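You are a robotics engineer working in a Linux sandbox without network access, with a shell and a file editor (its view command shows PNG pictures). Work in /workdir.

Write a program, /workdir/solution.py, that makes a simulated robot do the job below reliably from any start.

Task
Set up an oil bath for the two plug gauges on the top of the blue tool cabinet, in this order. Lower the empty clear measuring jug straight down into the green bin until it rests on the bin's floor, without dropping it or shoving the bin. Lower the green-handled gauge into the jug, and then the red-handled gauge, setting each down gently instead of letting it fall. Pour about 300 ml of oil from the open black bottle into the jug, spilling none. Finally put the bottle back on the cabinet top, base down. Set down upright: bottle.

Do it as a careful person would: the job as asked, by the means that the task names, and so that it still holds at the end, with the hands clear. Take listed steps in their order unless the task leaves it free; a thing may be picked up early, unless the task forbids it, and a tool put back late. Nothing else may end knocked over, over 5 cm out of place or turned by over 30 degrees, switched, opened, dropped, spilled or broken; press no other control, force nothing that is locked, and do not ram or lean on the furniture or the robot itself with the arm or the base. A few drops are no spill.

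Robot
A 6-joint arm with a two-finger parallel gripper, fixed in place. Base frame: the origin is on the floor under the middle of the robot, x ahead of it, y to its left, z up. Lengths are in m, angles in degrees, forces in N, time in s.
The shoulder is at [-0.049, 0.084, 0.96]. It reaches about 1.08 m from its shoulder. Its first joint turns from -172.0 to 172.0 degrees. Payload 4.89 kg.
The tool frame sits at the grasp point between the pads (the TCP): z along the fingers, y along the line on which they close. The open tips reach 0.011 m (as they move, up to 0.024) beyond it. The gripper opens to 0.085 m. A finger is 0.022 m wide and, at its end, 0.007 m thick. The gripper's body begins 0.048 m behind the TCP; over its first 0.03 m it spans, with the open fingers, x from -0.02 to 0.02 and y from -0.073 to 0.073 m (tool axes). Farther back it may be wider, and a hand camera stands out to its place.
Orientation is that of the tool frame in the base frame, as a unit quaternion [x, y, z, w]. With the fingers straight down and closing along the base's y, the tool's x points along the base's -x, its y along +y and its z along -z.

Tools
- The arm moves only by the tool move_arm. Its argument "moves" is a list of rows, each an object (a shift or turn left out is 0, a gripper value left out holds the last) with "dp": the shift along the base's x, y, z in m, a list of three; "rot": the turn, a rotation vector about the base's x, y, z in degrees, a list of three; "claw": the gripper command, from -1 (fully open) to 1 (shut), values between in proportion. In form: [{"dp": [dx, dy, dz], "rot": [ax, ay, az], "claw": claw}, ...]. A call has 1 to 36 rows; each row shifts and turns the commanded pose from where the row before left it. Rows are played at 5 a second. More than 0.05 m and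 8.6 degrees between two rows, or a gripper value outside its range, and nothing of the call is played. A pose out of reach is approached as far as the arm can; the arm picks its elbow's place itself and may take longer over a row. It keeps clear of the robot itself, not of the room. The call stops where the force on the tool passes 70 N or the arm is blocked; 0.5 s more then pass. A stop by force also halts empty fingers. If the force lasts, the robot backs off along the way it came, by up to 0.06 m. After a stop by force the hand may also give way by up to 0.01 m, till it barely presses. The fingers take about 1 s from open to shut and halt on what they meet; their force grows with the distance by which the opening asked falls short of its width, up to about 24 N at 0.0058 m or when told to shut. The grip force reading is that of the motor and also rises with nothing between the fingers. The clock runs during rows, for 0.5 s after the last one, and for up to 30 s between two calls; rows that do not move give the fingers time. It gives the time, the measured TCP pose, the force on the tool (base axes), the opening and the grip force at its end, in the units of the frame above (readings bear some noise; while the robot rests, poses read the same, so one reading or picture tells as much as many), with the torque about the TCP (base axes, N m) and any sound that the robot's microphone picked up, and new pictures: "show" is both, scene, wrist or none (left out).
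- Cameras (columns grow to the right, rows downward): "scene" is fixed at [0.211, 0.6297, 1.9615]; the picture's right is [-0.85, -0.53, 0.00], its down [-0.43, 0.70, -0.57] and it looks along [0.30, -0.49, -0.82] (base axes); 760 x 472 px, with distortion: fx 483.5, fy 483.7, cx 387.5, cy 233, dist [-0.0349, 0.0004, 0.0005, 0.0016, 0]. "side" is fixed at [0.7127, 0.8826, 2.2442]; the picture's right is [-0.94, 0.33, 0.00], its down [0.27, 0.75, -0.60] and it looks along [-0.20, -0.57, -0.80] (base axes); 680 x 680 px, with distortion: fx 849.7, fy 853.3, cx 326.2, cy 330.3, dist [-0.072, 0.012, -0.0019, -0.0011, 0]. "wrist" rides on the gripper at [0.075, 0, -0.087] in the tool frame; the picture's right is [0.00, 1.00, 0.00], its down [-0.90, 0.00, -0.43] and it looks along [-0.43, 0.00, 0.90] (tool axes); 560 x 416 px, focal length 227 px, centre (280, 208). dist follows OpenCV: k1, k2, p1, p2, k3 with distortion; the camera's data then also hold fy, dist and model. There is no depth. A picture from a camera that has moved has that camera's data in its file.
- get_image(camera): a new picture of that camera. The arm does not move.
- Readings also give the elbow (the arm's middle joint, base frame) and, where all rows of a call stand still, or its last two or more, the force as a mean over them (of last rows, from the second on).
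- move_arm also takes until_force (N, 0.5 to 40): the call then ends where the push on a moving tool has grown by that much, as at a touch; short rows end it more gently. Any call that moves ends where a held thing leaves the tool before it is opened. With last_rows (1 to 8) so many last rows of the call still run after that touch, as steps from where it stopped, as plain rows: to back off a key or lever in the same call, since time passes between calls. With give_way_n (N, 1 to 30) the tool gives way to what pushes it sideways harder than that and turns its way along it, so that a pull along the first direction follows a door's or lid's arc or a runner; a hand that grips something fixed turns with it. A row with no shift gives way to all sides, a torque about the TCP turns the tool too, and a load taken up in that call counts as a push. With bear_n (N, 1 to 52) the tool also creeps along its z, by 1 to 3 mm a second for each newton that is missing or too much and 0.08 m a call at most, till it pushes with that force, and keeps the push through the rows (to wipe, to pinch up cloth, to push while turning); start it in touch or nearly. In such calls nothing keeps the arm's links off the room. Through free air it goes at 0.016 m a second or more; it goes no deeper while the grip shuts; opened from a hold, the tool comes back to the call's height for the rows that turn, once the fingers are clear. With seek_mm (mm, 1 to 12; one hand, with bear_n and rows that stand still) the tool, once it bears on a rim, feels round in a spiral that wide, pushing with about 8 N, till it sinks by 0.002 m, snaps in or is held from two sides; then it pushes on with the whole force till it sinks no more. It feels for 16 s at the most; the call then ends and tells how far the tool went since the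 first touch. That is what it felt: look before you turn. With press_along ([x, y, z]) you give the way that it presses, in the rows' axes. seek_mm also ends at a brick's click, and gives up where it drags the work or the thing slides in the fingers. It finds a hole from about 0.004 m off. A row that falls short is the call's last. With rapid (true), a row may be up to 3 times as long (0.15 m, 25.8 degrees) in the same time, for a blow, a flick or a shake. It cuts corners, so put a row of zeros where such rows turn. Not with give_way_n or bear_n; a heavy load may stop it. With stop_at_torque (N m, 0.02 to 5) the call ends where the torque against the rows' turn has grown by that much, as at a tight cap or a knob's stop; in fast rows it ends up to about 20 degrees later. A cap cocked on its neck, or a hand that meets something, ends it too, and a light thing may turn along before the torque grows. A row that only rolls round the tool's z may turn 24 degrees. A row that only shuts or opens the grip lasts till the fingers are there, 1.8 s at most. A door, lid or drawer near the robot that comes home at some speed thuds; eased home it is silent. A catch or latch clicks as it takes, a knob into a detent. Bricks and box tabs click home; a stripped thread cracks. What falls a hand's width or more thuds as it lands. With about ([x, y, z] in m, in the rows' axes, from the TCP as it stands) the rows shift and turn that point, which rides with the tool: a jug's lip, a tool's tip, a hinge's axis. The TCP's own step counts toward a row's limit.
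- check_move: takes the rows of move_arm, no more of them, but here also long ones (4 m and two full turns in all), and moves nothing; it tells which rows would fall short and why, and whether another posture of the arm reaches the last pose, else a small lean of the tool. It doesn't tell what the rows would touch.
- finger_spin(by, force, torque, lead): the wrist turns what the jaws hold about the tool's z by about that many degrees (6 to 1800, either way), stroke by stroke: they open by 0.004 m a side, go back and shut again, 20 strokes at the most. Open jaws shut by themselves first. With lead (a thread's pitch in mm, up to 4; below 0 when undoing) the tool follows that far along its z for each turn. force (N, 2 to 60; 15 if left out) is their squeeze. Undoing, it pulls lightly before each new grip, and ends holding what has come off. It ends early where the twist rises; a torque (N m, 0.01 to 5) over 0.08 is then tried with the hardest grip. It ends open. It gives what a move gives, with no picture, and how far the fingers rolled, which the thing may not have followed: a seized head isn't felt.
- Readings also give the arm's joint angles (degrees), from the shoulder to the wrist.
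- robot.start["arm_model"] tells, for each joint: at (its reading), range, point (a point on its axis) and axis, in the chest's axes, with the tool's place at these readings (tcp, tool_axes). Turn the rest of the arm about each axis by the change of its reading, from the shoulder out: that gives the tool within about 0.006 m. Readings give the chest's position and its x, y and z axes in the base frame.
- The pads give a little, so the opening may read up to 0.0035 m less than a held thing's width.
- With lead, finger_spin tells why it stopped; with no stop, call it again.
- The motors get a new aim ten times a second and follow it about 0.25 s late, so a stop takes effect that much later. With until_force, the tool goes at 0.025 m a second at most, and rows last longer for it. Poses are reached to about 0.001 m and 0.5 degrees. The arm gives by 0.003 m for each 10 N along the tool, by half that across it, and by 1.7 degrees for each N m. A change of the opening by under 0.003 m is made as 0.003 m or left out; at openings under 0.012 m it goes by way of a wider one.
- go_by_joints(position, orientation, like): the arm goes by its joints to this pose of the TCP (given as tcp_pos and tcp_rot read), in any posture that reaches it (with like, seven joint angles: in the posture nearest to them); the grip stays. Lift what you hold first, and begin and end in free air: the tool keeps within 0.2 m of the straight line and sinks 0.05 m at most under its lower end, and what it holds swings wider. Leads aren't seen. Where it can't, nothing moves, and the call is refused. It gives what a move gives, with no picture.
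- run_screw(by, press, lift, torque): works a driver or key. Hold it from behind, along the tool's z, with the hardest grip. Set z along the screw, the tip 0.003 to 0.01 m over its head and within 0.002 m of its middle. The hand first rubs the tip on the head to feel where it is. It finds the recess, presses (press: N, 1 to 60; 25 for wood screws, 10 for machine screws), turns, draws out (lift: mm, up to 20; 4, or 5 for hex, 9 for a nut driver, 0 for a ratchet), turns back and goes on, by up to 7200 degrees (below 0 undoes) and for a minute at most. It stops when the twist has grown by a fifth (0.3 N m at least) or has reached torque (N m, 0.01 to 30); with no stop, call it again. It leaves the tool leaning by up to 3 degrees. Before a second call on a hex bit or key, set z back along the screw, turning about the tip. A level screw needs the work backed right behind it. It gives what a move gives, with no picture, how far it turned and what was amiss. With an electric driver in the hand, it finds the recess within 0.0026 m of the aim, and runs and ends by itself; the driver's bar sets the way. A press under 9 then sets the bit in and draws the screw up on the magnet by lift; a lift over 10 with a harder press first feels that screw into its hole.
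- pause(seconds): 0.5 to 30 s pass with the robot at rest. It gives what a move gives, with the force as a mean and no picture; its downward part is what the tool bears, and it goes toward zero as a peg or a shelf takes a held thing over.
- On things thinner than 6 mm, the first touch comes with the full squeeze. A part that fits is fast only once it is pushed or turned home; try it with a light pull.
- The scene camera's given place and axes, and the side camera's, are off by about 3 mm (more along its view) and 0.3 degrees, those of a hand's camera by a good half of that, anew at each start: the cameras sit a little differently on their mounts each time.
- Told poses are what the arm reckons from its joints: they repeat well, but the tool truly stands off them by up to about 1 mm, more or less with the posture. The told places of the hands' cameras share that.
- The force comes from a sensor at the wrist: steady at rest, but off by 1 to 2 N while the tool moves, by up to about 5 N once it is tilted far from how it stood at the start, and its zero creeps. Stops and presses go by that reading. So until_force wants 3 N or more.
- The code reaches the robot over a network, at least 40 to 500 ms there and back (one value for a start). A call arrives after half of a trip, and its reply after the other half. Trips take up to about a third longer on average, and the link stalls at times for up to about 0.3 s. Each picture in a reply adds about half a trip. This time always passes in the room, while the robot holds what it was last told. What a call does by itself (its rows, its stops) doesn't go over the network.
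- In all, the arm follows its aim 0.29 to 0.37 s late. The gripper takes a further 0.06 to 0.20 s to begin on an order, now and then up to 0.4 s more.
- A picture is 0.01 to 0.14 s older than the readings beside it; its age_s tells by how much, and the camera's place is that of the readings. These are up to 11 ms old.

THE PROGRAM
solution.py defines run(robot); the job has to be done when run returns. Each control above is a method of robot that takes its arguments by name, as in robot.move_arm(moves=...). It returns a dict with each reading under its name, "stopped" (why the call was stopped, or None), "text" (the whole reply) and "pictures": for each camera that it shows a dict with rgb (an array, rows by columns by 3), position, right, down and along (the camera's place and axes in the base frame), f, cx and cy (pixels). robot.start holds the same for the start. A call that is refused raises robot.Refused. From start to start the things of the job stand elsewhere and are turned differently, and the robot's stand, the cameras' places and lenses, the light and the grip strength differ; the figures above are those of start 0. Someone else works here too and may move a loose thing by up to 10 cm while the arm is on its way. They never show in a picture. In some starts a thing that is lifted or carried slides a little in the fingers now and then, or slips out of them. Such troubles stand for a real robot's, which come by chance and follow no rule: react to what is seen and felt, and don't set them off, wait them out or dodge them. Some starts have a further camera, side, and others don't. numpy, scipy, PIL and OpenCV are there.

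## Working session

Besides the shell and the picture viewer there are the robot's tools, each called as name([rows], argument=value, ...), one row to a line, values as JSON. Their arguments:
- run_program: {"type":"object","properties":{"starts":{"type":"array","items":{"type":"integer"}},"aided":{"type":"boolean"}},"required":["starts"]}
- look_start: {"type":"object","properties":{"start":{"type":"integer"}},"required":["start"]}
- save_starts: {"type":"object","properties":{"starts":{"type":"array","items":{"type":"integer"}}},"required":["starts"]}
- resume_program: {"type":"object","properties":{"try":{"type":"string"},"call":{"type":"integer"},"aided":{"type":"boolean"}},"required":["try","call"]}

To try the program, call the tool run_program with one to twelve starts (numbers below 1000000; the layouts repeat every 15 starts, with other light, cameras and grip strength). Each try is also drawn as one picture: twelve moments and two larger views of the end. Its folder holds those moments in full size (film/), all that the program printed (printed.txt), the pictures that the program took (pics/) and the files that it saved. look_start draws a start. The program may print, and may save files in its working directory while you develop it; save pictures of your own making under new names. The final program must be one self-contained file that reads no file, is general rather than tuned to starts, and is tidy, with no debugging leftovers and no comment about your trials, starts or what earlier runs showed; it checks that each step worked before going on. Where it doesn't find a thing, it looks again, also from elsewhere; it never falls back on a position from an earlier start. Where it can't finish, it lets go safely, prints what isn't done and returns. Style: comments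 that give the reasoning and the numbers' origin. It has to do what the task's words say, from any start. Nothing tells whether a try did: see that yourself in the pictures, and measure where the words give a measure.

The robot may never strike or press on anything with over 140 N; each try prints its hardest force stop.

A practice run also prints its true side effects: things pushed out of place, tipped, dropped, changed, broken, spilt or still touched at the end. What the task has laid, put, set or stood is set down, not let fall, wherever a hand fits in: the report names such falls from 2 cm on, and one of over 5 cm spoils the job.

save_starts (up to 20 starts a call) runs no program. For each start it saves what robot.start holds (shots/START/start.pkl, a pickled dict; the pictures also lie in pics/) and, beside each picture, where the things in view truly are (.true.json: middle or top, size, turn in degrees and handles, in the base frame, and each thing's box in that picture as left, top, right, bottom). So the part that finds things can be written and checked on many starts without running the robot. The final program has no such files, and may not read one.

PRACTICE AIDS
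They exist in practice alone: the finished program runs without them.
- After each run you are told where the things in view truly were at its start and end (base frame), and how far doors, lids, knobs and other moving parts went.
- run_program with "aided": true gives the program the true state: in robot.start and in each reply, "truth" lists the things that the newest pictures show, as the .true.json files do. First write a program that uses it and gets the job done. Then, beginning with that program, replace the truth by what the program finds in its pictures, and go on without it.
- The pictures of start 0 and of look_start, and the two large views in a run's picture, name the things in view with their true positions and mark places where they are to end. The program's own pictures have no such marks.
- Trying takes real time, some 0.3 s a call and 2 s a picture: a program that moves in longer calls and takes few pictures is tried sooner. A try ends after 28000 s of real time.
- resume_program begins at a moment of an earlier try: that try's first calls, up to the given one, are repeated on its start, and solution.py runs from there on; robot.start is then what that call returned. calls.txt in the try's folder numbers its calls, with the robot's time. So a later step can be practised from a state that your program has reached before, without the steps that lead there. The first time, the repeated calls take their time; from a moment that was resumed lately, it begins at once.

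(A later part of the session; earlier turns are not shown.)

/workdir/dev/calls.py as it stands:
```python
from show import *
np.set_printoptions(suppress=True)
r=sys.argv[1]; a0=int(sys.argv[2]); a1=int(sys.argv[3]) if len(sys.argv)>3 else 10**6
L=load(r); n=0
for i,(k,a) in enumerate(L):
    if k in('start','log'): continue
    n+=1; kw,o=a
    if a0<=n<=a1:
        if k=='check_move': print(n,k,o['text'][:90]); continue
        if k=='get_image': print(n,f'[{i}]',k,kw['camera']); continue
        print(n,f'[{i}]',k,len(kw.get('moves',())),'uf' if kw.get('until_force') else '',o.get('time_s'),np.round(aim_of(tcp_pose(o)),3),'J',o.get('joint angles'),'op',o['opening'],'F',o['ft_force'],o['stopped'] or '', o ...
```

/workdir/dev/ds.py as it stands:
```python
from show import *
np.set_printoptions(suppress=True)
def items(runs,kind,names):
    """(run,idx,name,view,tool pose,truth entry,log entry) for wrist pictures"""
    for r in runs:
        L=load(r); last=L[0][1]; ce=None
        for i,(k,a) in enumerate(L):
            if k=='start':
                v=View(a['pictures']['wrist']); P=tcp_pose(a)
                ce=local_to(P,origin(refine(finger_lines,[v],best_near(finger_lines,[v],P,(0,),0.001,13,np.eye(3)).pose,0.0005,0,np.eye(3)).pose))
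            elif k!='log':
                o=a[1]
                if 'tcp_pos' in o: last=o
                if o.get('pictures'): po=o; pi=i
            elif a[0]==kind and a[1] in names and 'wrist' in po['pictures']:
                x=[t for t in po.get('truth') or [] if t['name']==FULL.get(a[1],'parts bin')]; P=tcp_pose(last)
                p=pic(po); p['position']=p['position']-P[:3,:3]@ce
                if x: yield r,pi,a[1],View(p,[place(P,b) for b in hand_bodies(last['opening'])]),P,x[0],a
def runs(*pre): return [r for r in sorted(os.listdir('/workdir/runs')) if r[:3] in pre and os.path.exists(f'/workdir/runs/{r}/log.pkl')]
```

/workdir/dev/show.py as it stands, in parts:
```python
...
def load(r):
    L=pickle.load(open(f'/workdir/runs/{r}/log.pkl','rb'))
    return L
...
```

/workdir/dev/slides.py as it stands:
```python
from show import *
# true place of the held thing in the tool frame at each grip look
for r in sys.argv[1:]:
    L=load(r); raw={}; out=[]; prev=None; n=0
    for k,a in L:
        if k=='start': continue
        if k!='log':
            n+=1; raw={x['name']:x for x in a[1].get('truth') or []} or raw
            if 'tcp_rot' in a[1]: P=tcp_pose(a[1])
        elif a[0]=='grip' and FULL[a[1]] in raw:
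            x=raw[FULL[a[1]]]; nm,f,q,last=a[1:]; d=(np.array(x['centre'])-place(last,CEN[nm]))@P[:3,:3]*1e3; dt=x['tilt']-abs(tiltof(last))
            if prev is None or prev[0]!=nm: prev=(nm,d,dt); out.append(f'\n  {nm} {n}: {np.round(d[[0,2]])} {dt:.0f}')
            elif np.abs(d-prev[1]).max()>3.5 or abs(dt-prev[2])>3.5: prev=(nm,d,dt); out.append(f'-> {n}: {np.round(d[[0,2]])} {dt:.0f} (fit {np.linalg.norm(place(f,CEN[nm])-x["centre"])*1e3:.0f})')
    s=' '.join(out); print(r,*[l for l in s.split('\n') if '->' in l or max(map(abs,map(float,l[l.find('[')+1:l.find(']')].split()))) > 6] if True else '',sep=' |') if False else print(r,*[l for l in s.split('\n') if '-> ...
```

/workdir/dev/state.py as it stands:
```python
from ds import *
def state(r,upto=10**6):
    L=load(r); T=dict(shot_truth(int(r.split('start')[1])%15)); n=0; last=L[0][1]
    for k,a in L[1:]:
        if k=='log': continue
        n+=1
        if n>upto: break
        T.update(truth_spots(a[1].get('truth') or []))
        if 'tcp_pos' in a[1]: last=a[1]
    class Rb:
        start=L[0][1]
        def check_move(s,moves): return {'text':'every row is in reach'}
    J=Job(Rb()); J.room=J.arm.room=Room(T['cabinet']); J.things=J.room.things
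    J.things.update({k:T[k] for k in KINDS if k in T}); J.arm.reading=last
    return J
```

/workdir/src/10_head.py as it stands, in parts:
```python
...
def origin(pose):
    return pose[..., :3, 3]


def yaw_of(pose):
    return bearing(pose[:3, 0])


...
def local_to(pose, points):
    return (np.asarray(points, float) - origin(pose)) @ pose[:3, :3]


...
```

```bash
cd /workdir && ls runs | tail -14; cat runs/020_start2/printed.txt; wc -l runs/020_start2/calls.txt; python dev/calls.py 020_start2 1 | tail -75 | cut -c1-230
```

```text
018_start4
019_start4
020_start10
020_start11
020_start12
020_start13
020_start14
020_start2
020_start3
020_start5
020_start6
020_start7
020_start8
020_start9
pouring the oil: the arm didn't get to its aim (fell short); trying again
putting the bottle back: no clear way was found for the oil bottle; trying again
putting the bottle back: no clear way was found for the oil bottle; trying again
putting the bottle back: no clear way was found for the oil bottle; trying again
putting the bottle back: no clear way was found for the oil bottle; trying again
putting the bottle back: no clear way was found for the oil bottle; trying again
Not done: putting the bottle back; checking the oil; topping up the oil; putting the bottle back
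345 runs/020_start2/calls.txt
271 [359] pause 0  400.1 [ 0.517 -0.202  1.203 30.341 97.183] J [-36.1, 1.8, 0.0, 78.9, 78.0, 96.6, 113.7] op 0.0573 F [0.4, -0.4, -6.8]  
272 [360] pause 0  401.2 [ 0.517 -0.202  1.203 30.334 97.153] J [-36.1, 1.8, 0.0, 78.9, 77.9, 96.6, 113.7] op 0.0573 F [0.5, -0.4, -6.8]  
273 [362] move_arm 2  402.4 [  0.52   -0.201   1.205  29.812 100.831] J [-34.4, 3.5, 0.0, 76.6, 75.6, 99.8, 116.2] op 0.0573 F [0.1, 0.2, -6.7]  
274 [363] pause 0  403.6 [  0.52   -0.201   1.206  29.825 100.75 ] J [-34.4, 3.5, 0.0, 76.6, 75.6, 99.7, 116.2] op 0.0573 F [0.0, 0.2, -7.2]  
275 [364] pause 0  404.7 [  0.52   -0.201   1.206  29.825 100.75 ] J [-34.4, 3.5, 0.0, 76.6, 75.6, 99.7, 116.2] op 0.0573 F [-0.1, 0.1, -7.1]  
276 [365] pause 0  405.9 [  0.52   -0.201   1.206  29.825 100.75 ] J [-34.4, 3.5, 0.0, 76.6, 75.6, 99.7, 116.2] op 0.0573 F [0.4, 0.2, -7.3]  
277 [367] move_arm 2  407.1 [  0.52   -0.2     1.204  30.286 104.998] J [-32.5, 5.3, 0.0, 74.9, 73.2, 103.3, 118.0] op 0.0573 F [-0.1, 0.3, -6.0]  
278 [368] pause 0  408.2 [  0.521  -0.201   1.204  30.172 105.112] J [-32.5, 5.4, 0.0, 74.8, 73.1, 103.4, 118.2] op 0.0573 F [0.3, 0.6, -5.8]  
279 [369] pause 0  409.4 [  0.521  -0.201   1.204  30.172 105.112] J [-32.5, 5.4, 0.0, 74.8, 73.1, 103.4, 118.2] op 0.0573 F [0.5, 0.4, -5.8]  
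280 [370] pause 0  410.5 [  0.521  -0.201   1.204  30.172 105.112] J [-32.5, 5.4, 0.0, 74.8, 73.1, 103.4, 118.2] op 0.0573 F [0.4, 0.6, -5.7]  
281 [371] pause 0  411.6 [  0.521  -0.201   1.204  30.172 105.112] J [-32.5, 5.4, 0.0, 74.8, 73.1, 103.4, 118.2] op 0.0573 F [0.5, 0.5, -5.7]  
282 [372] pause 0  412.8 [  0.521  -0.201   1.204  30.172 105.112] J [-32.5, 5.4, 0.0, 74.8, 73.1, 103.4, 118.2] op 0.0573 F [0.5, 0.6, -5.7]  
283 [373] pause 0  413.9 [  0.521  -0.201   1.204  30.172 105.112] J [-32.5, 5.4, 0.0, 74.8, 73.1, 103.4, 118.2] op 0.0573 F [0.6, 0.4, -5.6]  
284 [374] pause 0  415.1 [  0.521  -0.201   1.204  30.172 105.112] J [-32.5, 5.4, 0.0, 74.8, 73.1, 103.4, 118.2] op 0.0573 F [0.5, 0.5, -5.7]  
285 [376] move_arm 2  416.2 [  0.522  -0.199   1.205  30.097 109.189] J [-30.7, 7.2, 0.0, 72.7, 70.2, 106.7, 120.6] op 0.0573 F [-0.2, 0.0, -5.6]  
286 [377] pause 0  417.4 [  0.522  -0.199   1.206  30.102 109.08 ] J [-30.7, 7.2, 0.0, 72.7, 70.2, 106.6, 120.6] op 0.0573 F [-0.1, 0.2, -5.3]  
287 [378] pause 0  418.5 [  0.522  -0.199   1.206  30.102 109.08 ] J [-30.7, 7.2, 0.0, 72.7, 70.2, 106.6, 120.6] op 0.0573 F [-0.3, 0.0, -5.1]  
288 [379] pause 0  419.6 [  0.522  -0.199   1.206  30.102 109.08 ] J [-30.7, 7.2, 0.0, 72.7, 70.2, 106.6, 120.6] op 0.0573 F [-0.1, 0.0, -4.9]  
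289 [380] pause 0  420.8 [  0.522  -0.199   1.206  30.102 109.08 ] J [-30.7, 7.2, 0.0, 72.7, 70.2, 106.6, 120.6] op 0.0573 F [-0.2, -0.1, -4.8]  
290 [381] pause 0  421.9 [  0.522  -0.199   1.206  30.102 109.08 ] J [-30.7, 7.2, 0.0, 72.7, 70.2, 106.6, 120.6] op 0.0573 F [0.0, 0.1, -4.8]  
291 [382] pause 0  423.1 [  0.522  -0.199   1.206  30.102 109.08 ] J [-30.7, 7.2, 0.0, 72.7, 70.2, 106.6, 120.6] op 0.0573 F [-0.1, 0.3, -4.8]  
292 [384] move_arm 2  424.4 [  0.525  -0.198   1.208  29.68  113.143] J [-29.1, 9.4, 0.0, 69.8, 66.7, 109.5, 123.4] op 0.0573 F [-0.9, 0.4, -4.9]  
293 [385] pause 0  425.6 [  0.525  -0.198   1.208  29.664 113.005] J [-29.1, 9.4, 0.0, 69.8, 66.7, 109.5, 123.4] op 0.0573 F [-0.3, 0.4, -4.7]  
294 [386] pause 0  426.7 [  0.525  -0.198   1.208  29.664 113.005] J [-29.1, 9.4, 0.0, 69.8, 66.7, 109.5, 123.4] op 0.0573 F [-0.6, 0.0, -4.4]  
295 [387] pause 0  427.8 [  0.525  -0.198   1.208  29.664 113.005] J [-29.1, 9.4, 0.0, 69.8, 66.7, 109.5, 123.4] op 0.0573 F [-0.5, 0.2, -4.4]  
296 [388] pause 0  429.0 [  0.525  -0.198   1.208  29.664 113.005] J [-29.1, 9.4, 0.0, 69.8, 66.7, 109.5, 123.4] op 0.0573 F [-0.3, 0.2, -4.2]  
297 [389] pause 0  430.3 [  0.525  -0.198   1.208  29.664 113.005] J [-29.1, 9.4, 0.0, 69.8, 66.7, 109.5, 123.4] op 0.0573 F [-0.4, 0.4, -4.1]  
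298 [390] pause 0  431.4 [  0.525  -0.198   1.208  29.664 113.005] J [-29.1, 9.4, 0.0, 69.8, 66.7, 109.5, 123.4] op 0.0573 F [-0.3, 0.1, -4.3]  
299 [392] move_arm 1  432.4 [  0.527  -0.198   1.207  30.214 115.175] J [-28.2, 10.2, 0.0, 69.2, 65.8, 111.3, 124.3] op 0.0573 F [-0.1, 0.3, -3.3]  
300 [393] pause 0  433.6 [  0.527  -0.198   1.207  30.214 115.175] J [-28.2, 10.2, 0.0, 69.2, 65.8, 111.3, 124.2] op 0.0573 F [-0.2, 0.2, -3.3]  
301 [394] pause 0  434.7 [  0.527  -0.198   1.207  30.214 115.175] J [-28.2, 10.2, 0.0, 69.2, 65.8, 111.3, 124.2] op 0.0573 F [0.0, 0.4, -3.1]  
302 [395] pause 0  435.9 [  0.527  -0.198   1.207  30.214 115.175] J [-28.2, 10.2, 0.0, 69.2, 65.8, 111.3, 124.2] op 0.0573 F [-0.2, 0.1, -3.3]  
303 [397] move_arm 3  437.3 [  0.52   -0.201   1.204  30.079 103.057] J [-33.4, 4.6, 0.0, 75.6, 74.1, 101.6, 117.2] op 0.0573 F [0.4, 0.3, -3.8]  
304 [398] pause 0  440.0 [  0.52   -0.201   1.204  30.066 103.027] J [-33.4, 4.6, 0.0, 75.6, 74.1, 101.5, 117.1] op 0.0573 F [0.7, 0.3, -4.2]  
305 [399] move_arm 30  446.8 [ 0.577 -0.168  1.241 30.027 21.08 ] J [-59.4, -11.2, 0.0, 108.6, 98.6, 21.1, 91.7] op 0.0573 F [0.2, -0.6, -6.1]  
306 check_move would fall short: row 4, 5, 6, 7, 8, 9 (row 4: joint 6 at its end (1 is at the shoulder); 
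307 check_move would fall short: row 3, 4, 5, 6, 7 (row 3: joint 6 at its end (1 is at the shoulder); sho
308 check_move would fall short: row 3, 4, 5, 6 (row 3: joint 6 at its end (1 is at the shoulder); short 
309 check_move would fall short: row 5, 6, 7, 8, 9, 10 (row 5: joint 6 at its end (1 is at the shoulder);
310 check_move would fall short: row 5, 6, 7, 8, 9 (row 5: joint 6 at its end (1 is at the shoulder); sho
311 check_move would fall short: row 3, 4, 5 (row 3: joint 6 at its end (1 is at the shoulder); short by 
312 check_move would fall short: row 4, 5, 6, 7, 8, 9 (row 4: joint 6 at its end (1 is at the shoulder); 
313 check_move would fall short: row 3, 4, 5, 6, 7 (row 3: joint 6 at its end (1 is at the shoulder); sho
314 check_move would fall short: row 3, 4, 5, 6 (row 3: joint 6 at its end (1 is at the shoulder); short 
315 check_move would fall short: row 5, 6, 7, 8, 9, 10 (row 5: joint 6 at its end (1 is at the shoulder);
316 check_move would fall short: row 5, 6, 7, 8, 9 (row 5: joint 6 at its end (1 is at the shoulder); sho
317 check_move would fall short: row 3, 4, 5 (row 3: joint 6 at its end (1 is at the shoulder); short by 
318 check_move would fall short: row 4, 5, 6, 7, 8, 9 (row 4: joint 6 at its end (1 is at the shoulder); 
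319 check_move would fall short: row 3, 4, 5, 6, 7 (row 3: joint 6 at its end (1 is at the shoulder); sho
320 check_move would fall short: row 3, 4, 5, 6 (row 3: joint 6 at its end (1 is at the shoulder); short 
321 check_move would fall short: row 5, 6, 7, 8, 9, 10 (row 5: joint 6 at its end (1 is at the shoulder);
322 check_move would fall short: row 5, 6, 7, 8, 9 (row 5: joint 6 at its end (1 is at the shoulder); sho
323 check_move would fall short: row 3, 4, 5 (row 3: joint 6 at its end (1 is at the shoulder); short by 
324 check_move would fall short: row 4, 5, 6, 7, 8, 9 (row 4: joint 6 at its end (1 is at the shoulder); 
325 check_move would fall short: row 3, 4, 5, 6, 7 (row 3: joint 6 at its end (1 is at the shoulder); sho
326 check_move would fall short: row 3, 4, 5, 6 (row 3: joint 6 at its end (1 is at the shoulder); short 
327 check_move would fall short: row 5, 6, 7, 8, 9, 10 (row 5: joint 6 at its end (1 is at the shoulder);
328 check_move would fall short: row 5, 6, 7, 8, 9 (row 5: joint 6 at its end (1 is at the shoulder); sho
329 check_move would fall short: row 3, 4, 5 (row 3: joint 6 at its end (1 is at the shoulder); short by 
330 check_move would fall short: row 4, 5, 6, 7, 8, 9 (row 4: joint 6 at its end (1 is at the shoulder); 
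331 check_move would fall short: row 3, 4, 5, 6, 7 (row 3: joint 6 at its end (1 is at the shoulder); sho
332 check_move would fall short: row 3, 4, 5, 6 (row 3: joint 6 at its end (1 is at the shoulder); short 
333 check_move would fall short: row 5, 6, 7, 8, 9, 10 (row 5: joint 6 at its end (1 is at the shoulder);
334 check_move would fall short: row 5, 6, 7, 8, 9 (row 5: joint 6 at its end (1 is at the shoulder); sho
335 check_move would fall short: row 3, 4, 5 (row 3: joint 6 at its end (1 is at the shoulder); short by 
336 check_move would fall short: row 4, 5, 6, 7, 8, 9 (row 4: joint 6 at its end (1 is at the shoulder); 
337 check_move would fall short: row 3, 4, 5, 6, 7 (row 3: joint 6 at its end (1 is at the shoulder); sho
338 check_move would fall short: row 3, 4, 5, 6 (row 3: joint 6 at its end (1 is at the shoulder); short 
339 check_move would fall short: row 5, 6, 7, 8, 9, 10 (row 5: joint 6 at its end (1 is at the shoulder);
340 check_move would fall short: row 5, 6, 7, 8, 9 (row 5: joint 6 at its end (1 is at the shoulder); sho
341 check_move would fall short: row 3, 4, 5 (row 3: joint 6 at its end (1 is at the shoulder); short by 
342 [436] move_arm 36 uf 456.9 [ 0.578 -0.168  1.211 29.938 21.016] J [-59.3, -10.4, 0.0, 112.7, 104.0, 21.1, 91.8] op 0.0573 F [0.2, -0.4, -5.2] stopped in row 9: the force on the tool changed by as much as was asked; the command
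343 [437] move_arm 2  458.7 [ 0.578 -0.168  1.211 29.938 21.016] J [-59.3, -10.4, 0.0, 112.7, 104.0, 21.1, 91.8] op 0.085 F [-0.1, -0.6, -2.8]  
344 [438] move_arm 7  460.9 [ 0.53  -0.196  1.233 29.851 21.103] J [-67.4, -13.1, 0.0, 106.4, 75.1, 22.3, 70.4] op 0.085 F [0.7, -0.2, -3.0]  
345 [439] move_arm 1  461.9 [ 0.529 -0.196  1.232 29.938 21.016] J [-67.4, -13.1, 0.0, 106.4, 75.0, 22.3, 70.2] op 0.085 F [0.8, -0.1, -3.1]  
```

```bash
cd /workdir && cat runs/020_start12/printed.txt; python dev/calls.py 020_start12 1 | tail -75 | cut -c1-200 | uniq -f1 | tail -50
```

```text
pouring the oil: the measuring jug was not found; trying again
pouring the oil: the measuring jug was not found; trying again
pouring the oil: the measuring jug was not found; trying again
pouring the oil: the measuring jug was not found; trying again
pouring the oil: the measuring jug was not found; trying again
Not done: pouring the oil; putting the bottle back; checking the oil; topping up the oil; putting the bottle back
215 check_move would fall short: row 2, 3, 4, 5, 6, 7, 8 (row 2: the arm would meet the robot's body; sho
216 check_move would fall short: row 3, 4, 5, 6, 7, 8 (row 3: the arm would meet the robot's body; short 
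218 check_move would fall short: row 2, 3, 4, 5, 6, 7, 8 (row 2: the arm would meet the robot's body; sho
222 check_move would fall short: row 3, 4, 5, 6, 7, 8 (row 3: the arm would meet the robot's body; short 
224 check_move would fall short: row 2, 3, 4, 5, 6, 7, 8 (row 2: the arm would meet the robot's body; sho
228 check_move would fall short: row 3, 4, 5, 6, 7, 8 (row 3: the arm would meet the robot's body; short 
230 check_move would fall short: row 2, 3, 4, 5, 6, 7, 8 (row 2: the arm would meet the robot's body; sho
232 check_move would fall short: row 8, 9, 10, 11 (row 8: the arm would meet the robot's body; short by 0
233 check_move would fall short: row 6, 7 (row 6: the arm would meet the robot's body; short by 0.005 m a
234 check_move would fall short: row 7, 8, 9 (row 7: the arm would meet the robot's body; short by 0.02 m
235 check_move would fall short: row 7, 8 (row 7: the arm would meet the robot's body; short by 0.016 m a
236 check_move would fall short: row 2, 3, 4, 5, 6, 7, 8 (row 2: the arm would meet the robot's body; sho
238 check_move would fall short: row 3, 4, 5, 6, 7, 8 (row 3: the arm would meet the robot's body; short 
240 check_move would fall short: row 2, 3, 4, 5, 6, 7, 8 (row 2: the arm would meet the robot's body; sho
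242 check_move would fall short: row 8, 9, 10, 11 (row 8: the arm would meet the robot's body; short by 0
243 check_move would fall short: row 6, 7 (row 6: the arm would meet the robot's body; short by 0.037 m a
244 check_move would fall short: row 7, 8, 9 (row 7: the arm would meet the robot's body; short by 0.044 
245 check_move would fall short: row 7, 8 (row 7: the arm would meet the robot's body; short by 0.042 m a
246 check_move would fall short: row 2, 3, 4, 5, 6, 7, 8 (row 2: the arm would meet the robot's body; sho
248 check_move would fall short: row 3, 4, 5, 6, 7, 8 (row 3: the arm would meet the robot's body; short 
250 check_move would fall short: row 2, 3, 4, 5, 6, 7, 8 (row 2: the arm would meet the robot's body; sho
254 check_move would fall short: row 3, 4, 5, 6, 7, 8 (row 3: the arm would meet the robot's body; short 
256 check_move would fall short: row 2, 3, 4, 5, 6, 7, 8 (row 2: the arm would meet the robot's body; sho
260 check_move would fall short: row 3, 4, 5, 6, 7, 8 (row 3: the arm would meet the robot's body; short 
262 check_move would fall short: row 2, 3, 4, 5, 6, 7, 8 (row 2: the arm would meet the robot's body; sho
264 check_move would fall short: row 8, 9, 10, 11 (row 8: the arm would meet the robot's body; short by 0
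265 check_move would fall short: row 6, 7 (row 6: the arm would meet the robot's body; short by 0.005 m a
266 check_move would fall short: row 7, 8, 9 (row 7: the arm would meet the robot's body; short by 0.02 m
267 check_move would fall short: row 7, 8 (row 7: the arm would meet the robot's body; short by 0.016 m a
268 check_move would fall short: row 2, 3, 4, 5, 6, 7, 8 (row 2: the arm would meet the robot's body; sho
270 check_move would fall short: row 3, 4, 5, 6, 7, 8 (row 3: the arm would meet the robot's body; short 
272 check_move would fall short: row 2, 3, 4, 5, 6, 7, 8 (row 2: the arm would meet the robot's body; sho
274 check_move would fall short: row 8, 9, 10, 11 (row 8: the arm would meet the robot's body; short by 0
275 check_move would fall short: row 6, 7 (row 6: the arm would meet the robot's body; short by 0.037 m a
276 check_move would fall short: row 7, 8, 9 (row 7: the arm would meet the robot's body; short by 0.044 
277 check_move would fall short: row 7, 8 (row 7: the arm would meet the robot's body; short by 0.042 m a
278 check_move every row is in reach
279 [331] move_arm 2  233.1 [  0.441   0.058   1.112 240.957  21.011] J [13.5, 14.3, 0.0, 88.3, 42.2, 133.4, -21.4] op 0.0571 F [-0.4, -1.9, -12.0]  
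280 [332] get_image scene
281 [334] get_image wrist
282 [336] move_arm 1 uf 235.2 [  0.441   0.058   1.112 240.451  19.898] J [13.4, 15.1, 0.0, 87.8, 40.8, 133.4, -20.1] op 0.0571 F [-0.3, -1.4, -12.0]  
283 [337] move_arm 6 uf 237.1 [  0.44    0.058   1.087 240.451  19.898] J [13.4, 15.8, 0.0, 90.6, 44.3, 133.4, -20.1] op 0.0571 F [-0.3, -1.4, -11.0]  
284 [338] get_image wrist
285 [340] move_arm 2 uf 238.4 [  0.442   0.06    1.082 241.095  22.273] J [13.5, 14.8, 0.0, 91.7, 47.8, 133.1, -22.2] op 0.0571 F [-0.5, -1.2, -11.2]  
286 [341] move_arm 16 uf 241.4 [  0.442   0.06    1.062 240.499  22.041] J [13.4, 16.1, 0.0, 93.3, 50.0, 132.8, -22.0] op 0.0571 F [-0.1, -1.3, -8.5] stopped in row 12: the force on the tool changed b
287 [343] move_arm 2  243.1 [  0.442   0.06    1.062 240.499  22.041] J [13.4, 16.1, 0.0, 93.3, 49.9, 132.8, -22.0] op 0.0852 F [0.1, -1.7, -4.0]  
288 [345] move_arm 6  245.0 [  0.469   0.108   1.085 240.499  22.041] J [17.4, 21.7, 0.0, 81.8, 42.5, 129.3, -19.4] op 0.0852 F [-0.3, -1.7, -4.0]  
289 [346] move_arm 4  246.5 [  0.469   0.108   1.225 240.542  22.341] J [17.4, 20.4, 0.0, 63.0, 22.7, 129.2, -19.6] op 0.0852 F [-0.5, -1.3, -4.8]  
```

```bash
cd /workdir && python dev/calls.py 020_start2 205 262 | grep -v pause | cut -c1-200; python dev/slides.py 020_start2; python dev/show.py g 020_start2 | tail -12; python - <<'E'
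import sys; sys.path.insert(0,'dev')
from show import *
L=load('020_start2'); n=0
for k,a in L:
    if k in('start','log'): continue
    n+=1
    if n in(305,306): print(a[1]['text']); 
print(L[0][1]['arm_model']['range'])
E
```

```text
205 [275] get_image wrist
206 check_move every row is in reach
207 [278] move_arm 36  339.1 [  0.378  -0.076   1.244 142.416  38.394] J [-37.6, 6.0, 0.0, 70.7, 25.1, 90.0, 0.1] op 0.0573 F [0.2, 1.1, -5.1]  
208 [279] move_arm 16  343.1 [ 0.307 -0.156  1.242 60.042 19.672] J [-90.1, -10.1, 0.0, 94.6, 16.9, 62.2, 11.4] op 0.0573 F [0.3, 0.6, -7.5]  
209 [280] get_image wrist
210 check_move would fall short: row 1, 2, 3, 4, 5, 6, 7, 8, 9, 10, 11, 12, 13, 14 (row 1: the arm would 
211 check_move would fall short: row 5, 6, 7, 8, 9, 10, 11, 12 (row 5: joint 6 at its end (1 is at the sh
212 check_move would fall short: row 1, 2, 3, 4, 5, 6, 7, 8, 9, 10, 11, 12 (row 1: the arm would meet the
213 check_move would fall short: row 4, 5, 6, 7, 8, 9, 10 (row 4: joint 6 at its end (1 is at the shoulde
214 check_move would fall short: row 5, 6, 7, 8, 9, 10, 11, 12 (row 5: joint 6 at its end (1 is at the sh
215 check_move would fall short: row 6, 7, 8, 9, 10, 11, 12, 13, 14 (row 6: joint 6 at its end (1 is at t
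216 check_move would fall short: row 1, 2, 3, 4, 5, 6, 7, 8, 9, 10, 11, 12, 13, 14, 15 (row 1: the arm wo
217 check_move would fall short: row 6, 7, 8, 9, 10, 11, 12, 13, 14, 15 (row 6: joint 6 at its end (1 is 
218 check_move would fall short: row 5, 6, 7, 8, 9, 10, 11, 12, 13 (row 5: joint 6 at its end (1 is at th
219 check_move would fall short: row 1, 2, 3, 4, 5, 6, 7, 8, 9, 10, 11, 12, 13 (row 1: the arm would meet
220 check_move would fall short: row 4, 5, 6, 7, 8, 9, 10, 11 (row 4: joint 6 at its end (1 is at the sho
221 check_move would fall short: row 5, 6, 7, 8, 9, 10, 11, 12, 13 (row 5: joint 6 at its end (1 is at th
222 check_move would fall short: row 1, 2, 3, 4, 5, 6, 7, 8, 9, 10, 11, 12, 13 (row 1: the arm would meet
223 check_move would fall short: row 5, 6, 7, 8, 9, 10, 11 (row 5: joint 6 at its end (1 is at the should
224 check_move would fall short: row 1, 2, 3, 4, 5, 6, 7, 8, 9, 10, 11 (row 1: the arm would meet the rob
225 check_move would fall short: row 4, 5, 6, 7, 8, 9 (row 4: joint 6 at its end (1 is at the shoulder); 
226 check_move would fall short: row 5, 6, 7, 8, 9, 10, 11 (row 5: joint 6 at its end (1 is at the should
227 check_move would fall short: row 6, 7, 8, 9, 10, 11, 12, 13 (row 6: joint 6 at its end (1 is at the s
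228 check_move every row is in reach
229 check_move every row is in reach
230 [304] move_arm 11  353.9 [ 0.574 -0.17   1.234 30.044 20.725] J [-60.1, -11.5, 0.0, 109.8, 98.2, 20.7, 89.7] op 0.0573 F [0.3, -0.6, -8.4]  
231 [305] get_image scene
232 [307] get_image wrist
233 [309] move_arm 16  359.6 [ 0.52  -0.202  1.223 30.089 64.965] J [-51.6, -8.2, 0.0, 90.1, 86.1, 65.3, 99.1] op 0.0573 F [0.4, -0.3, -7.8]  
237 [314] get_image wrist
238 [316] move_arm 2  364.6 [ 0.522 -0.199  1.21  30.019 68.12 ] J [-49.6, -7.2, 0.0, 90.5, 87.3, 68.4, 101.1] op 0.0573 F [0.8, -0.4, -7.0]  
242 [321] get_image wrist
243 [323] move_arm 2  369.5 [ 0.515 -0.204  1.213 30.1   73.011] J [-48.2, -6.5, 0.0, 88.4, 85.6, 73.4, 102.3] op 0.0573 F [1.0, 0.5, -8.0]  
247 [328] get_image wrist
248 [330] move_arm 1  374.3 [ 0.518 -0.202  1.205 29.886 75.985] J [-46.2, -5.3, 0.0, 87.9, 86.0, 76.4, 104.3] op 0.0573 F [0.3, -0.1, -6.8]  
252 [335] get_image wrist
253 [337] move_arm 2  379.3 [ 0.518 -0.202  1.202 29.876 81.123] J [-43.7, -3.8, 0.0, 86.1, 84.8, 81.5, 106.7] op 0.0573 F [-0.1, 0.0, -7.5]  
257 [342] move_arm 2  383.9 [ 0.517 -0.202  1.205 29.936 85.023] J [-41.9, -2.5, 0.0, 83.9, 82.9, 85.2, 108.3] op 0.0573 F [-0.1, -0.2, -6.9]  
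261 [347] move_arm 2  388.6 [ 0.518 -0.203  1.198 29.908 89.136] J [-39.8, -1.0, 0.0, 82.9, 82.1, 89.3, 110.3] op 0.0573 F [-0.6, 0.4, -6.2]  
020_start2 |  bottle 133: [-1.  0.] -0 -> 137: [-4.  6.] -3 (fit 2) -> 177: [-1.  0.] -0 (fit 6) -> 181: [-4.  6.] -3 (fit 6) -> 205: [-0.  1.] 1 (fit 4)
137 [189] grip bottle 0.62 tilt 1.5 nominal -3.5 d [ 4. -2. -5.] true 1 [ 1. -0.  1.]
140 [193] grip bottle 0.56 tilt 0.8 nominal -5.2 d [ 6. -3. -5.] true 3 [ 3. -1.  1.]
177 [237] grip bottle 0.60 tilt 4.1 nominal 0.1 d [ 5. -3. -1.] true 0 [ 5. -3. -1.]
181 [243] grip bottle 0.60 tilt 0.4 nominal -3.6 d [  7.  -4. -10.] true 1 [ 4. -2. -4.]
184 [247] grip bottle 0.59 tilt -0.0 nominal -4.0 d [ 5. -3. -8.] true 1 [ 2. -1. -2.]
205 [275] grip bottle 0.46 tilt -0.1 nominal -0.1 d [ 2. -1. -4.] true 1 [ 1. -1. -3.]
209 [280] grip bottle 0.48 tilt -1.3 nominal -0.3 d [ 3.  5. -3.] true 0 [ 3.  5. -1.]
232 [307] grip bottle 0.43 tilt -0.3 nominal 0.7 d [ 6.  3. -4.] true 1 [ 6.  3. -2.]
237 [314] grip bottle 0.42 tilt 45.0 nominal 45.0 d [-4. -3. -8.] true 45 [-4. -2. -7.]
242 [321] grip bottle 0.45 tilt 47.1 nominal 48.1 d [ 1.  0. -7.] true 48 [ 2.  1. -6.]
247 [328] grip bottle 0.41 tilt 53.0 nominal 53.0 d [-5. -3. -7.] true 53 [-5. -3. -6.]
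252 [335] grip bottle 0.37 tilt 54.8 nominal 55.8 d [-6. -4. -7.] true 56 [-6. -3. -5.]
time_s: 446.8
tcp_pos: [0.5773, -0.1678, 1.2412]
tcp_rot: [0.797, 0.212, 0.546, -0.149]
ft_force: [0.2, -0.6, -6.1]
torque: [0.13, -0.29, 0.09]
opening: 0.0573
grip_force: 37.0
joint angles: [-59.4, -11.2, 0.0, 108.6, 98.6, 21.1, 91.7]
elbow: [0.0242, 0.075, 1.3769]
joints allow a turn about the tool's z of: [80.0, -260.0]
chest position: [0.0002, 0.0, 0.96]
chest axes: [[1.0, 0.0, -0.0001], [0.0, 1.0, 0.0], [0.0001, 0.0, 1.0]]
would fall short: row 4, 5, 6, 7, 8, 9 (row 4: joint 6 at its end (1 is at the shoulder); short by 0.006 m and 1.0 degrees; another posture of the arm reaches the last pose)
[[-170.0, 170.0], [-95.0, 112.0], [0.0, 0.0], [2.0, 164.0], [-66.0, 273.0], [-170.0, 170.0], [-175.0, 175.0]]
```

```bash
cd /workdir && python dev/calls.py 020_start12 165 216 | cut -c1-250
```

```text
165 check_move would fall short: row 3, 4, 5, 6, 7, 8 (row 3: the arm would meet the robot's body; short 
166 check_move would fall short: row 2, 3, 4, 5, 6, 7, 8 (row 2: the arm would meet the robot's body; sho
167 check_move would fall short: row 2, 3, 4, 5, 6, 7, 8 (row 2: the arm would meet the robot's body; sho
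168 check_move would fall short: row 8, 9, 10, 11 (row 8: the arm would meet the robot's body; short by 0
169 check_move would fall short: row 6, 7 (row 6: the arm would meet the robot's body; short by 0.005 m a
170 check_move would fall short: row 7, 8, 9 (row 7: the arm would meet the robot's body; short by 0.02 m
171 check_move would fall short: row 7, 8 (row 7: the arm would meet the robot's body; short by 0.016 m a
172 check_move would fall short: row 2, 3, 4, 5, 6, 7, 8 (row 2: the arm would meet the robot's body; sho
173 check_move would fall short: row 2, 3, 4, 5, 6, 7, 8 (row 2: the arm would meet the robot's body; sho
174 check_move would fall short: row 3, 4, 5, 6, 7, 8 (row 3: the arm would meet the robot's body; short 
175 check_move would fall short: row 3, 4, 5, 6, 7, 8 (row 3: the arm would meet the robot's body; short 
176 check_move would fall short: row 2, 3, 4, 5, 6, 7, 8 (row 2: the arm would meet the robot's body; sho
177 check_move would fall short: row 2, 3, 4, 5, 6, 7, 8 (row 2: the arm would meet the robot's body; sho
178 check_move would fall short: row 8, 9, 10, 11 (row 8: the arm would meet the robot's body; short by 0
179 check_move would fall short: row 6, 7 (row 6: the arm would meet the robot's body; short by 0.037 m a
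180 check_move would fall short: row 7, 8, 9 (row 7: the arm would meet the robot's body; short by 0.044 
181 check_move would fall short: row 7, 8 (row 7: the arm would meet the robot's body; short by 0.042 m a
182 check_move would fall short: row 2, 3, 4, 5, 6, 7, 8 (row 2: the arm would meet the robot's body; sho
183 check_move would fall short: row 2, 3, 4, 5, 6, 7, 8 (row 2: the arm would meet the robot's body; sho
184 check_move would fall short: row 3, 4, 5, 6, 7, 8 (row 3: the arm would meet the robot's body; short 
185 check_move would fall short: row 3, 4, 5, 6, 7, 8 (row 3: the arm would meet the robot's body; short 
186 check_move would fall short: row 2, 3, 4, 5, 6, 7, 8 (row 2: the arm would meet the robot's body; sho
187 check_move would fall short: row 2, 3, 4, 5, 6, 7, 8 (row 2: the arm would meet the robot's body; sho
188 check_move would fall short: row 2, 3, 4, 5, 6, 7, 8 (row 2: the arm would meet the robot's body; sho
189 check_move would fall short: row 2, 3, 4, 5, 6, 7, 8 (row 2: the arm would meet the robot's body; sho
190 check_move would fall short: row 3, 4, 5, 6, 7, 8 (row 3: the arm would meet the robot's body; short 
191 check_move would fall short: row 3, 4, 5, 6, 7, 8 (row 3: the arm would meet the robot's body; short 
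192 check_move would fall short: row 2, 3, 4, 5, 6, 7, 8 (row 2: the arm would meet the robot's body; sho
193 check_move would fall short: row 2, 3, 4, 5, 6, 7, 8 (row 2: the arm would meet the robot's body; sho
194 check_move would fall short: row 2, 3, 4, 5, 6, 7, 8 (row 2: the arm would meet the robot's body; sho
195 check_move would fall short: row 2, 3, 4, 5, 6, 7, 8 (row 2: the arm would meet the robot's body; sho
196 check_move would fall short: row 3, 4, 5, 6, 7, 8 (row 3: the arm would meet the robot's body; short 
197 check_move would fall short: row 3, 4, 5, 6, 7, 8 (row 3: the arm would meet the robot's body; short 
198 check_move would fall short: row 2, 3, 4, 5, 6, 7, 8 (row 2: the arm would meet the robot's body; sho
199 check_move would fall short: row 2, 3, 4, 5, 6, 7, 8 (row 2: the arm would meet the robot's body; sho
200 check_move would fall short: row 8, 9, 10, 11 (row 8: the arm would meet the robot's body; short by 0
201 check_move would fall short: row 6, 7 (row 6: the arm would meet the robot's body; short by 0.005 m a
202 check_move would fall short: row 7, 8, 9 (row 7: the arm would meet the robot's body; short by 0.02 m
203 check_move would fall short: row 7, 8 (row 7: the arm would meet the robot's body; short by 0.016 m a
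204 check_move would fall short: row 2, 3, 4, 5, 6, 7, 8 (row 2: the arm would meet the robot's body; sho
205 check_move would fall short: row 2, 3, 4, 5, 6, 7, 8 (row 2: the arm would meet the robot's body; sho
206 check_move would fall short: row 3, 4, 5, 6, 7, 8 (row 3: the arm would meet the robot's body; short 
207 check_move would fall short: row 3, 4, 5, 6, 7, 8 (row 3: the arm would meet the robot's body; short 
208 check_move would fall short: row 2, 3, 4, 5, 6, 7, 8 (row 2: the arm would meet the robot's body; sho
209 check_move would fall short: row 2, 3, 4, 5, 6, 7, 8 (row 2: the arm would meet the robot's body; sho
210 check_move would fall short: row 8, 9, 10, 11 (row 8: the arm would meet the robot's body; short by 0
211 check_move would fall short: row 6, 7 (row 6: the arm would meet the robot's body; short by 0.037 m a
212 check_move would fall short: row 7, 8, 9 (row 7: the arm would meet the robot's body; short by 0.044 
213 check_move would fall short: row 7, 8 (row 7: the arm would meet the robot's body; short by 0.042 m a
214 check_move would fall short: row 2, 3, 4, 5, 6, 7, 8 (row 2: the arm would meet the robot's body; sho
215 check_move would fall short: row 2, 3, 4, 5, 6, 7, 8 (row 2: the arm would meet the robot's body; sho
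216 check_move would fall short: row 3, 4, 5, 6, 7, 8 (row 3: the arm would meet the robot's body; short 
```

```bash
cd /workdir && python dev/calls.py 020_start12 135 163 | cut -c1-250; python - <<'E'
import sys; sys.path.insert(0,'dev')
from state import *
np.set_printoptions(suppress=True,precision=3)
for r in ('020_start12','020_start2'):
    L=load(r); print(L[0][1]['arm_model']['point'][0], L[0][1]['chest position'], L[0][1]['tcp_pos'])
    J=state(r,160)
    print('cab',origin(J.room.cabinet),yaw_of(J.room.cabinet))
    for k,p in J.things.items(): print(k,origin(p),round(yaw_of(p)), local_to(J.room.cabinet,origin(p)))
    n=0
    for k,a in L:
        if k in('start','log'): continue
        n+=1
        if r.endswith('12') and n in(165,168,169): print(a[1]['text']); 
E
```

```text
135 check_move would fall short: row 2, 3, 4, 5, 6, 7, 8 (row 2: the arm would meet the robot's body; sho
136 check_move would fall short: row 8, 9, 10, 11 (row 8: the arm would meet the robot's body; short by 0
137 check_move would fall short: row 6, 7 (row 6: the arm would meet the robot's body; short by 0.005 m a
138 check_move would fall short: row 7, 8, 9 (row 7: the arm would meet the robot's body; short by 0.02 m
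139 check_move would fall short: row 7, 8 (row 7: the arm would meet the robot's body; short by 0.016 m a
140 check_move would fall short: row 2, 3, 4, 5, 6, 7, 8 (row 2: the arm would meet the robot's body; sho
141 check_move would fall short: row 2, 3, 4, 5, 6, 7, 8 (row 2: the arm would meet the robot's body; sho
142 check_move would fall short: row 3, 4, 5, 6, 7, 8 (row 3: the arm would meet the robot's body; short 
143 check_move would fall short: row 3, 4, 5, 6, 7, 8 (row 3: the arm would meet the robot's body; short 
144 check_move would fall short: row 2, 3, 4, 5, 6, 7, 8 (row 2: the arm would meet the robot's body; sho
145 check_move would fall short: row 2, 3, 4, 5, 6, 7, 8 (row 2: the arm would meet the robot's body; sho
146 check_move would fall short: row 8, 9, 10, 11 (row 8: the arm would meet the robot's body; short by 0
147 check_move would fall short: row 6, 7 (row 6: the arm would meet the robot's body; short by 0.037 m a
148 check_move would fall short: row 7, 8, 9 (row 7: the arm would meet the robot's body; short by 0.044 
149 check_move would fall short: row 7, 8 (row 7: the arm would meet the robot's body; short by 0.042 m a
150 check_move would fall short: row 2, 3, 4, 5, 6, 7, 8 (row 2: the arm would meet the robot's body; sho
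151 check_move would fall short: row 2, 3, 4, 5, 6, 7, 8 (row 2: the arm would meet the robot's body; sho
152 check_move would fall short: row 3, 4, 5, 6, 7, 8 (row 3: the arm would meet the robot's body; short 
153 check_move would fall short: row 3, 4, 5, 6, 7, 8 (row 3: the arm would meet the robot's body; short 
154 check_move would fall short: row 2, 3, 4, 5, 6, 7, 8 (row 2: the arm would meet the robot's body; sho
155 check_move would fall short: row 2, 3, 4, 5, 6, 7, 8 (row 2: the arm would meet the robot's body; sho
156 check_move would fall short: row 2, 3, 4, 5, 6, 7, 8 (row 2: the arm would meet the robot's body; sho
157 check_move would fall short: row 2, 3, 4, 5, 6, 7, 8 (row 2: the arm would meet the robot's body; sho
158 check_move would fall short: row 3, 4, 5, 6, 7, 8 (row 3: the arm would meet the robot's body; short 
159 check_move would fall short: row 3, 4, 5, 6, 7, 8 (row 3: the arm would meet the robot's body; short 
160 check_move would fall short: row 2, 3, 4, 5, 6, 7, 8 (row 2: the arm would meet the robot's body; sho
161 check_move would fall short: row 2, 3, 4, 5, 6, 7, 8 (row 2: the arm would meet the robot's body; sho
162 check_move would fall short: row 2, 3, 4, 5, 6, 7, 8 (row 2: the arm would meet the robot's body; sho
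163 check_move would fall short: row 2, 3, 4, 5, 6, 7, 8 (row 2: the arm would meet the robot's body; sho
[0.06, 0.0, 0.0] [0.0001, 0.0001, 0.9599] [0.3155, 0.2264, 1.3158]
cab [0.568 0.07  0.96 ] 0.0
bin [ 0.472 -0.13   0.96 ] 4 [-0.096 -0.2    0.   ]
jug [ 0.455 -0.131  0.964] 4 [-0.113 -0.201  0.004]
bottle [0.43  0.039 0.999] 60 [-0.138 -0.031  0.039]
green [ 0.452 -0.152  0.968] -172 [-0.116 -0.222  0.008]
red [ 0.462 -0.107  0.968] -106 [-0.106 -0.177  0.008]
stamp [0.658 0.25  0.96 ] -90 [0.09 0.18 0.  ]
would fall short: row 3, 4, 5, 6, 7, 8 (row 3: the arm would meet the robot's body; short by 0.047 m and 18.0 degrees; another posture of the arm reaches the last pose)
would fall short: row 8, 9, 10, 11 (row 8: the arm would meet the robot's body; short by 0.047 m and 19.0 degrees; no clear posture reaches the last pose from here; it does with the tool turned by [-11.0, 2.0, -10.0] degrees about the base axes)
would fall short: row 6, 7 (row 6: the arm would meet the robot's body; short by 0.005 m and 2.0 degrees; no clear posture reaches the last pose from here; it does with the tool turned by [-11.0, 2.0, -10.0] degrees about the base axes)
[0.06, 0.0, 0.0] [0.0001, 0.0, 0.96] [0.348, 0.1718, 1.3161]
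cab [0.668 0.07  0.96 ] 0.0
bin [ 0.651 -0.133  0.96 ] 8 [-0.017 -0.203  0.   ]
jug [ 0.63  -0.137  0.964] 9 [-0.038 -0.207  0.004]
bottle [0.579 0.174 0.96 ] 149 [-0.089  0.104  0.   ]
green [ 0.633 -0.16   0.968] -13 [-0.035 -0.23   0.008]
red [ 0.63  -0.114  0.968] 158 [-0.038 -0.184  0.008]
stamp [0.73  0.212 0.96 ] -90 [0.062 0.142 0.   ]
```

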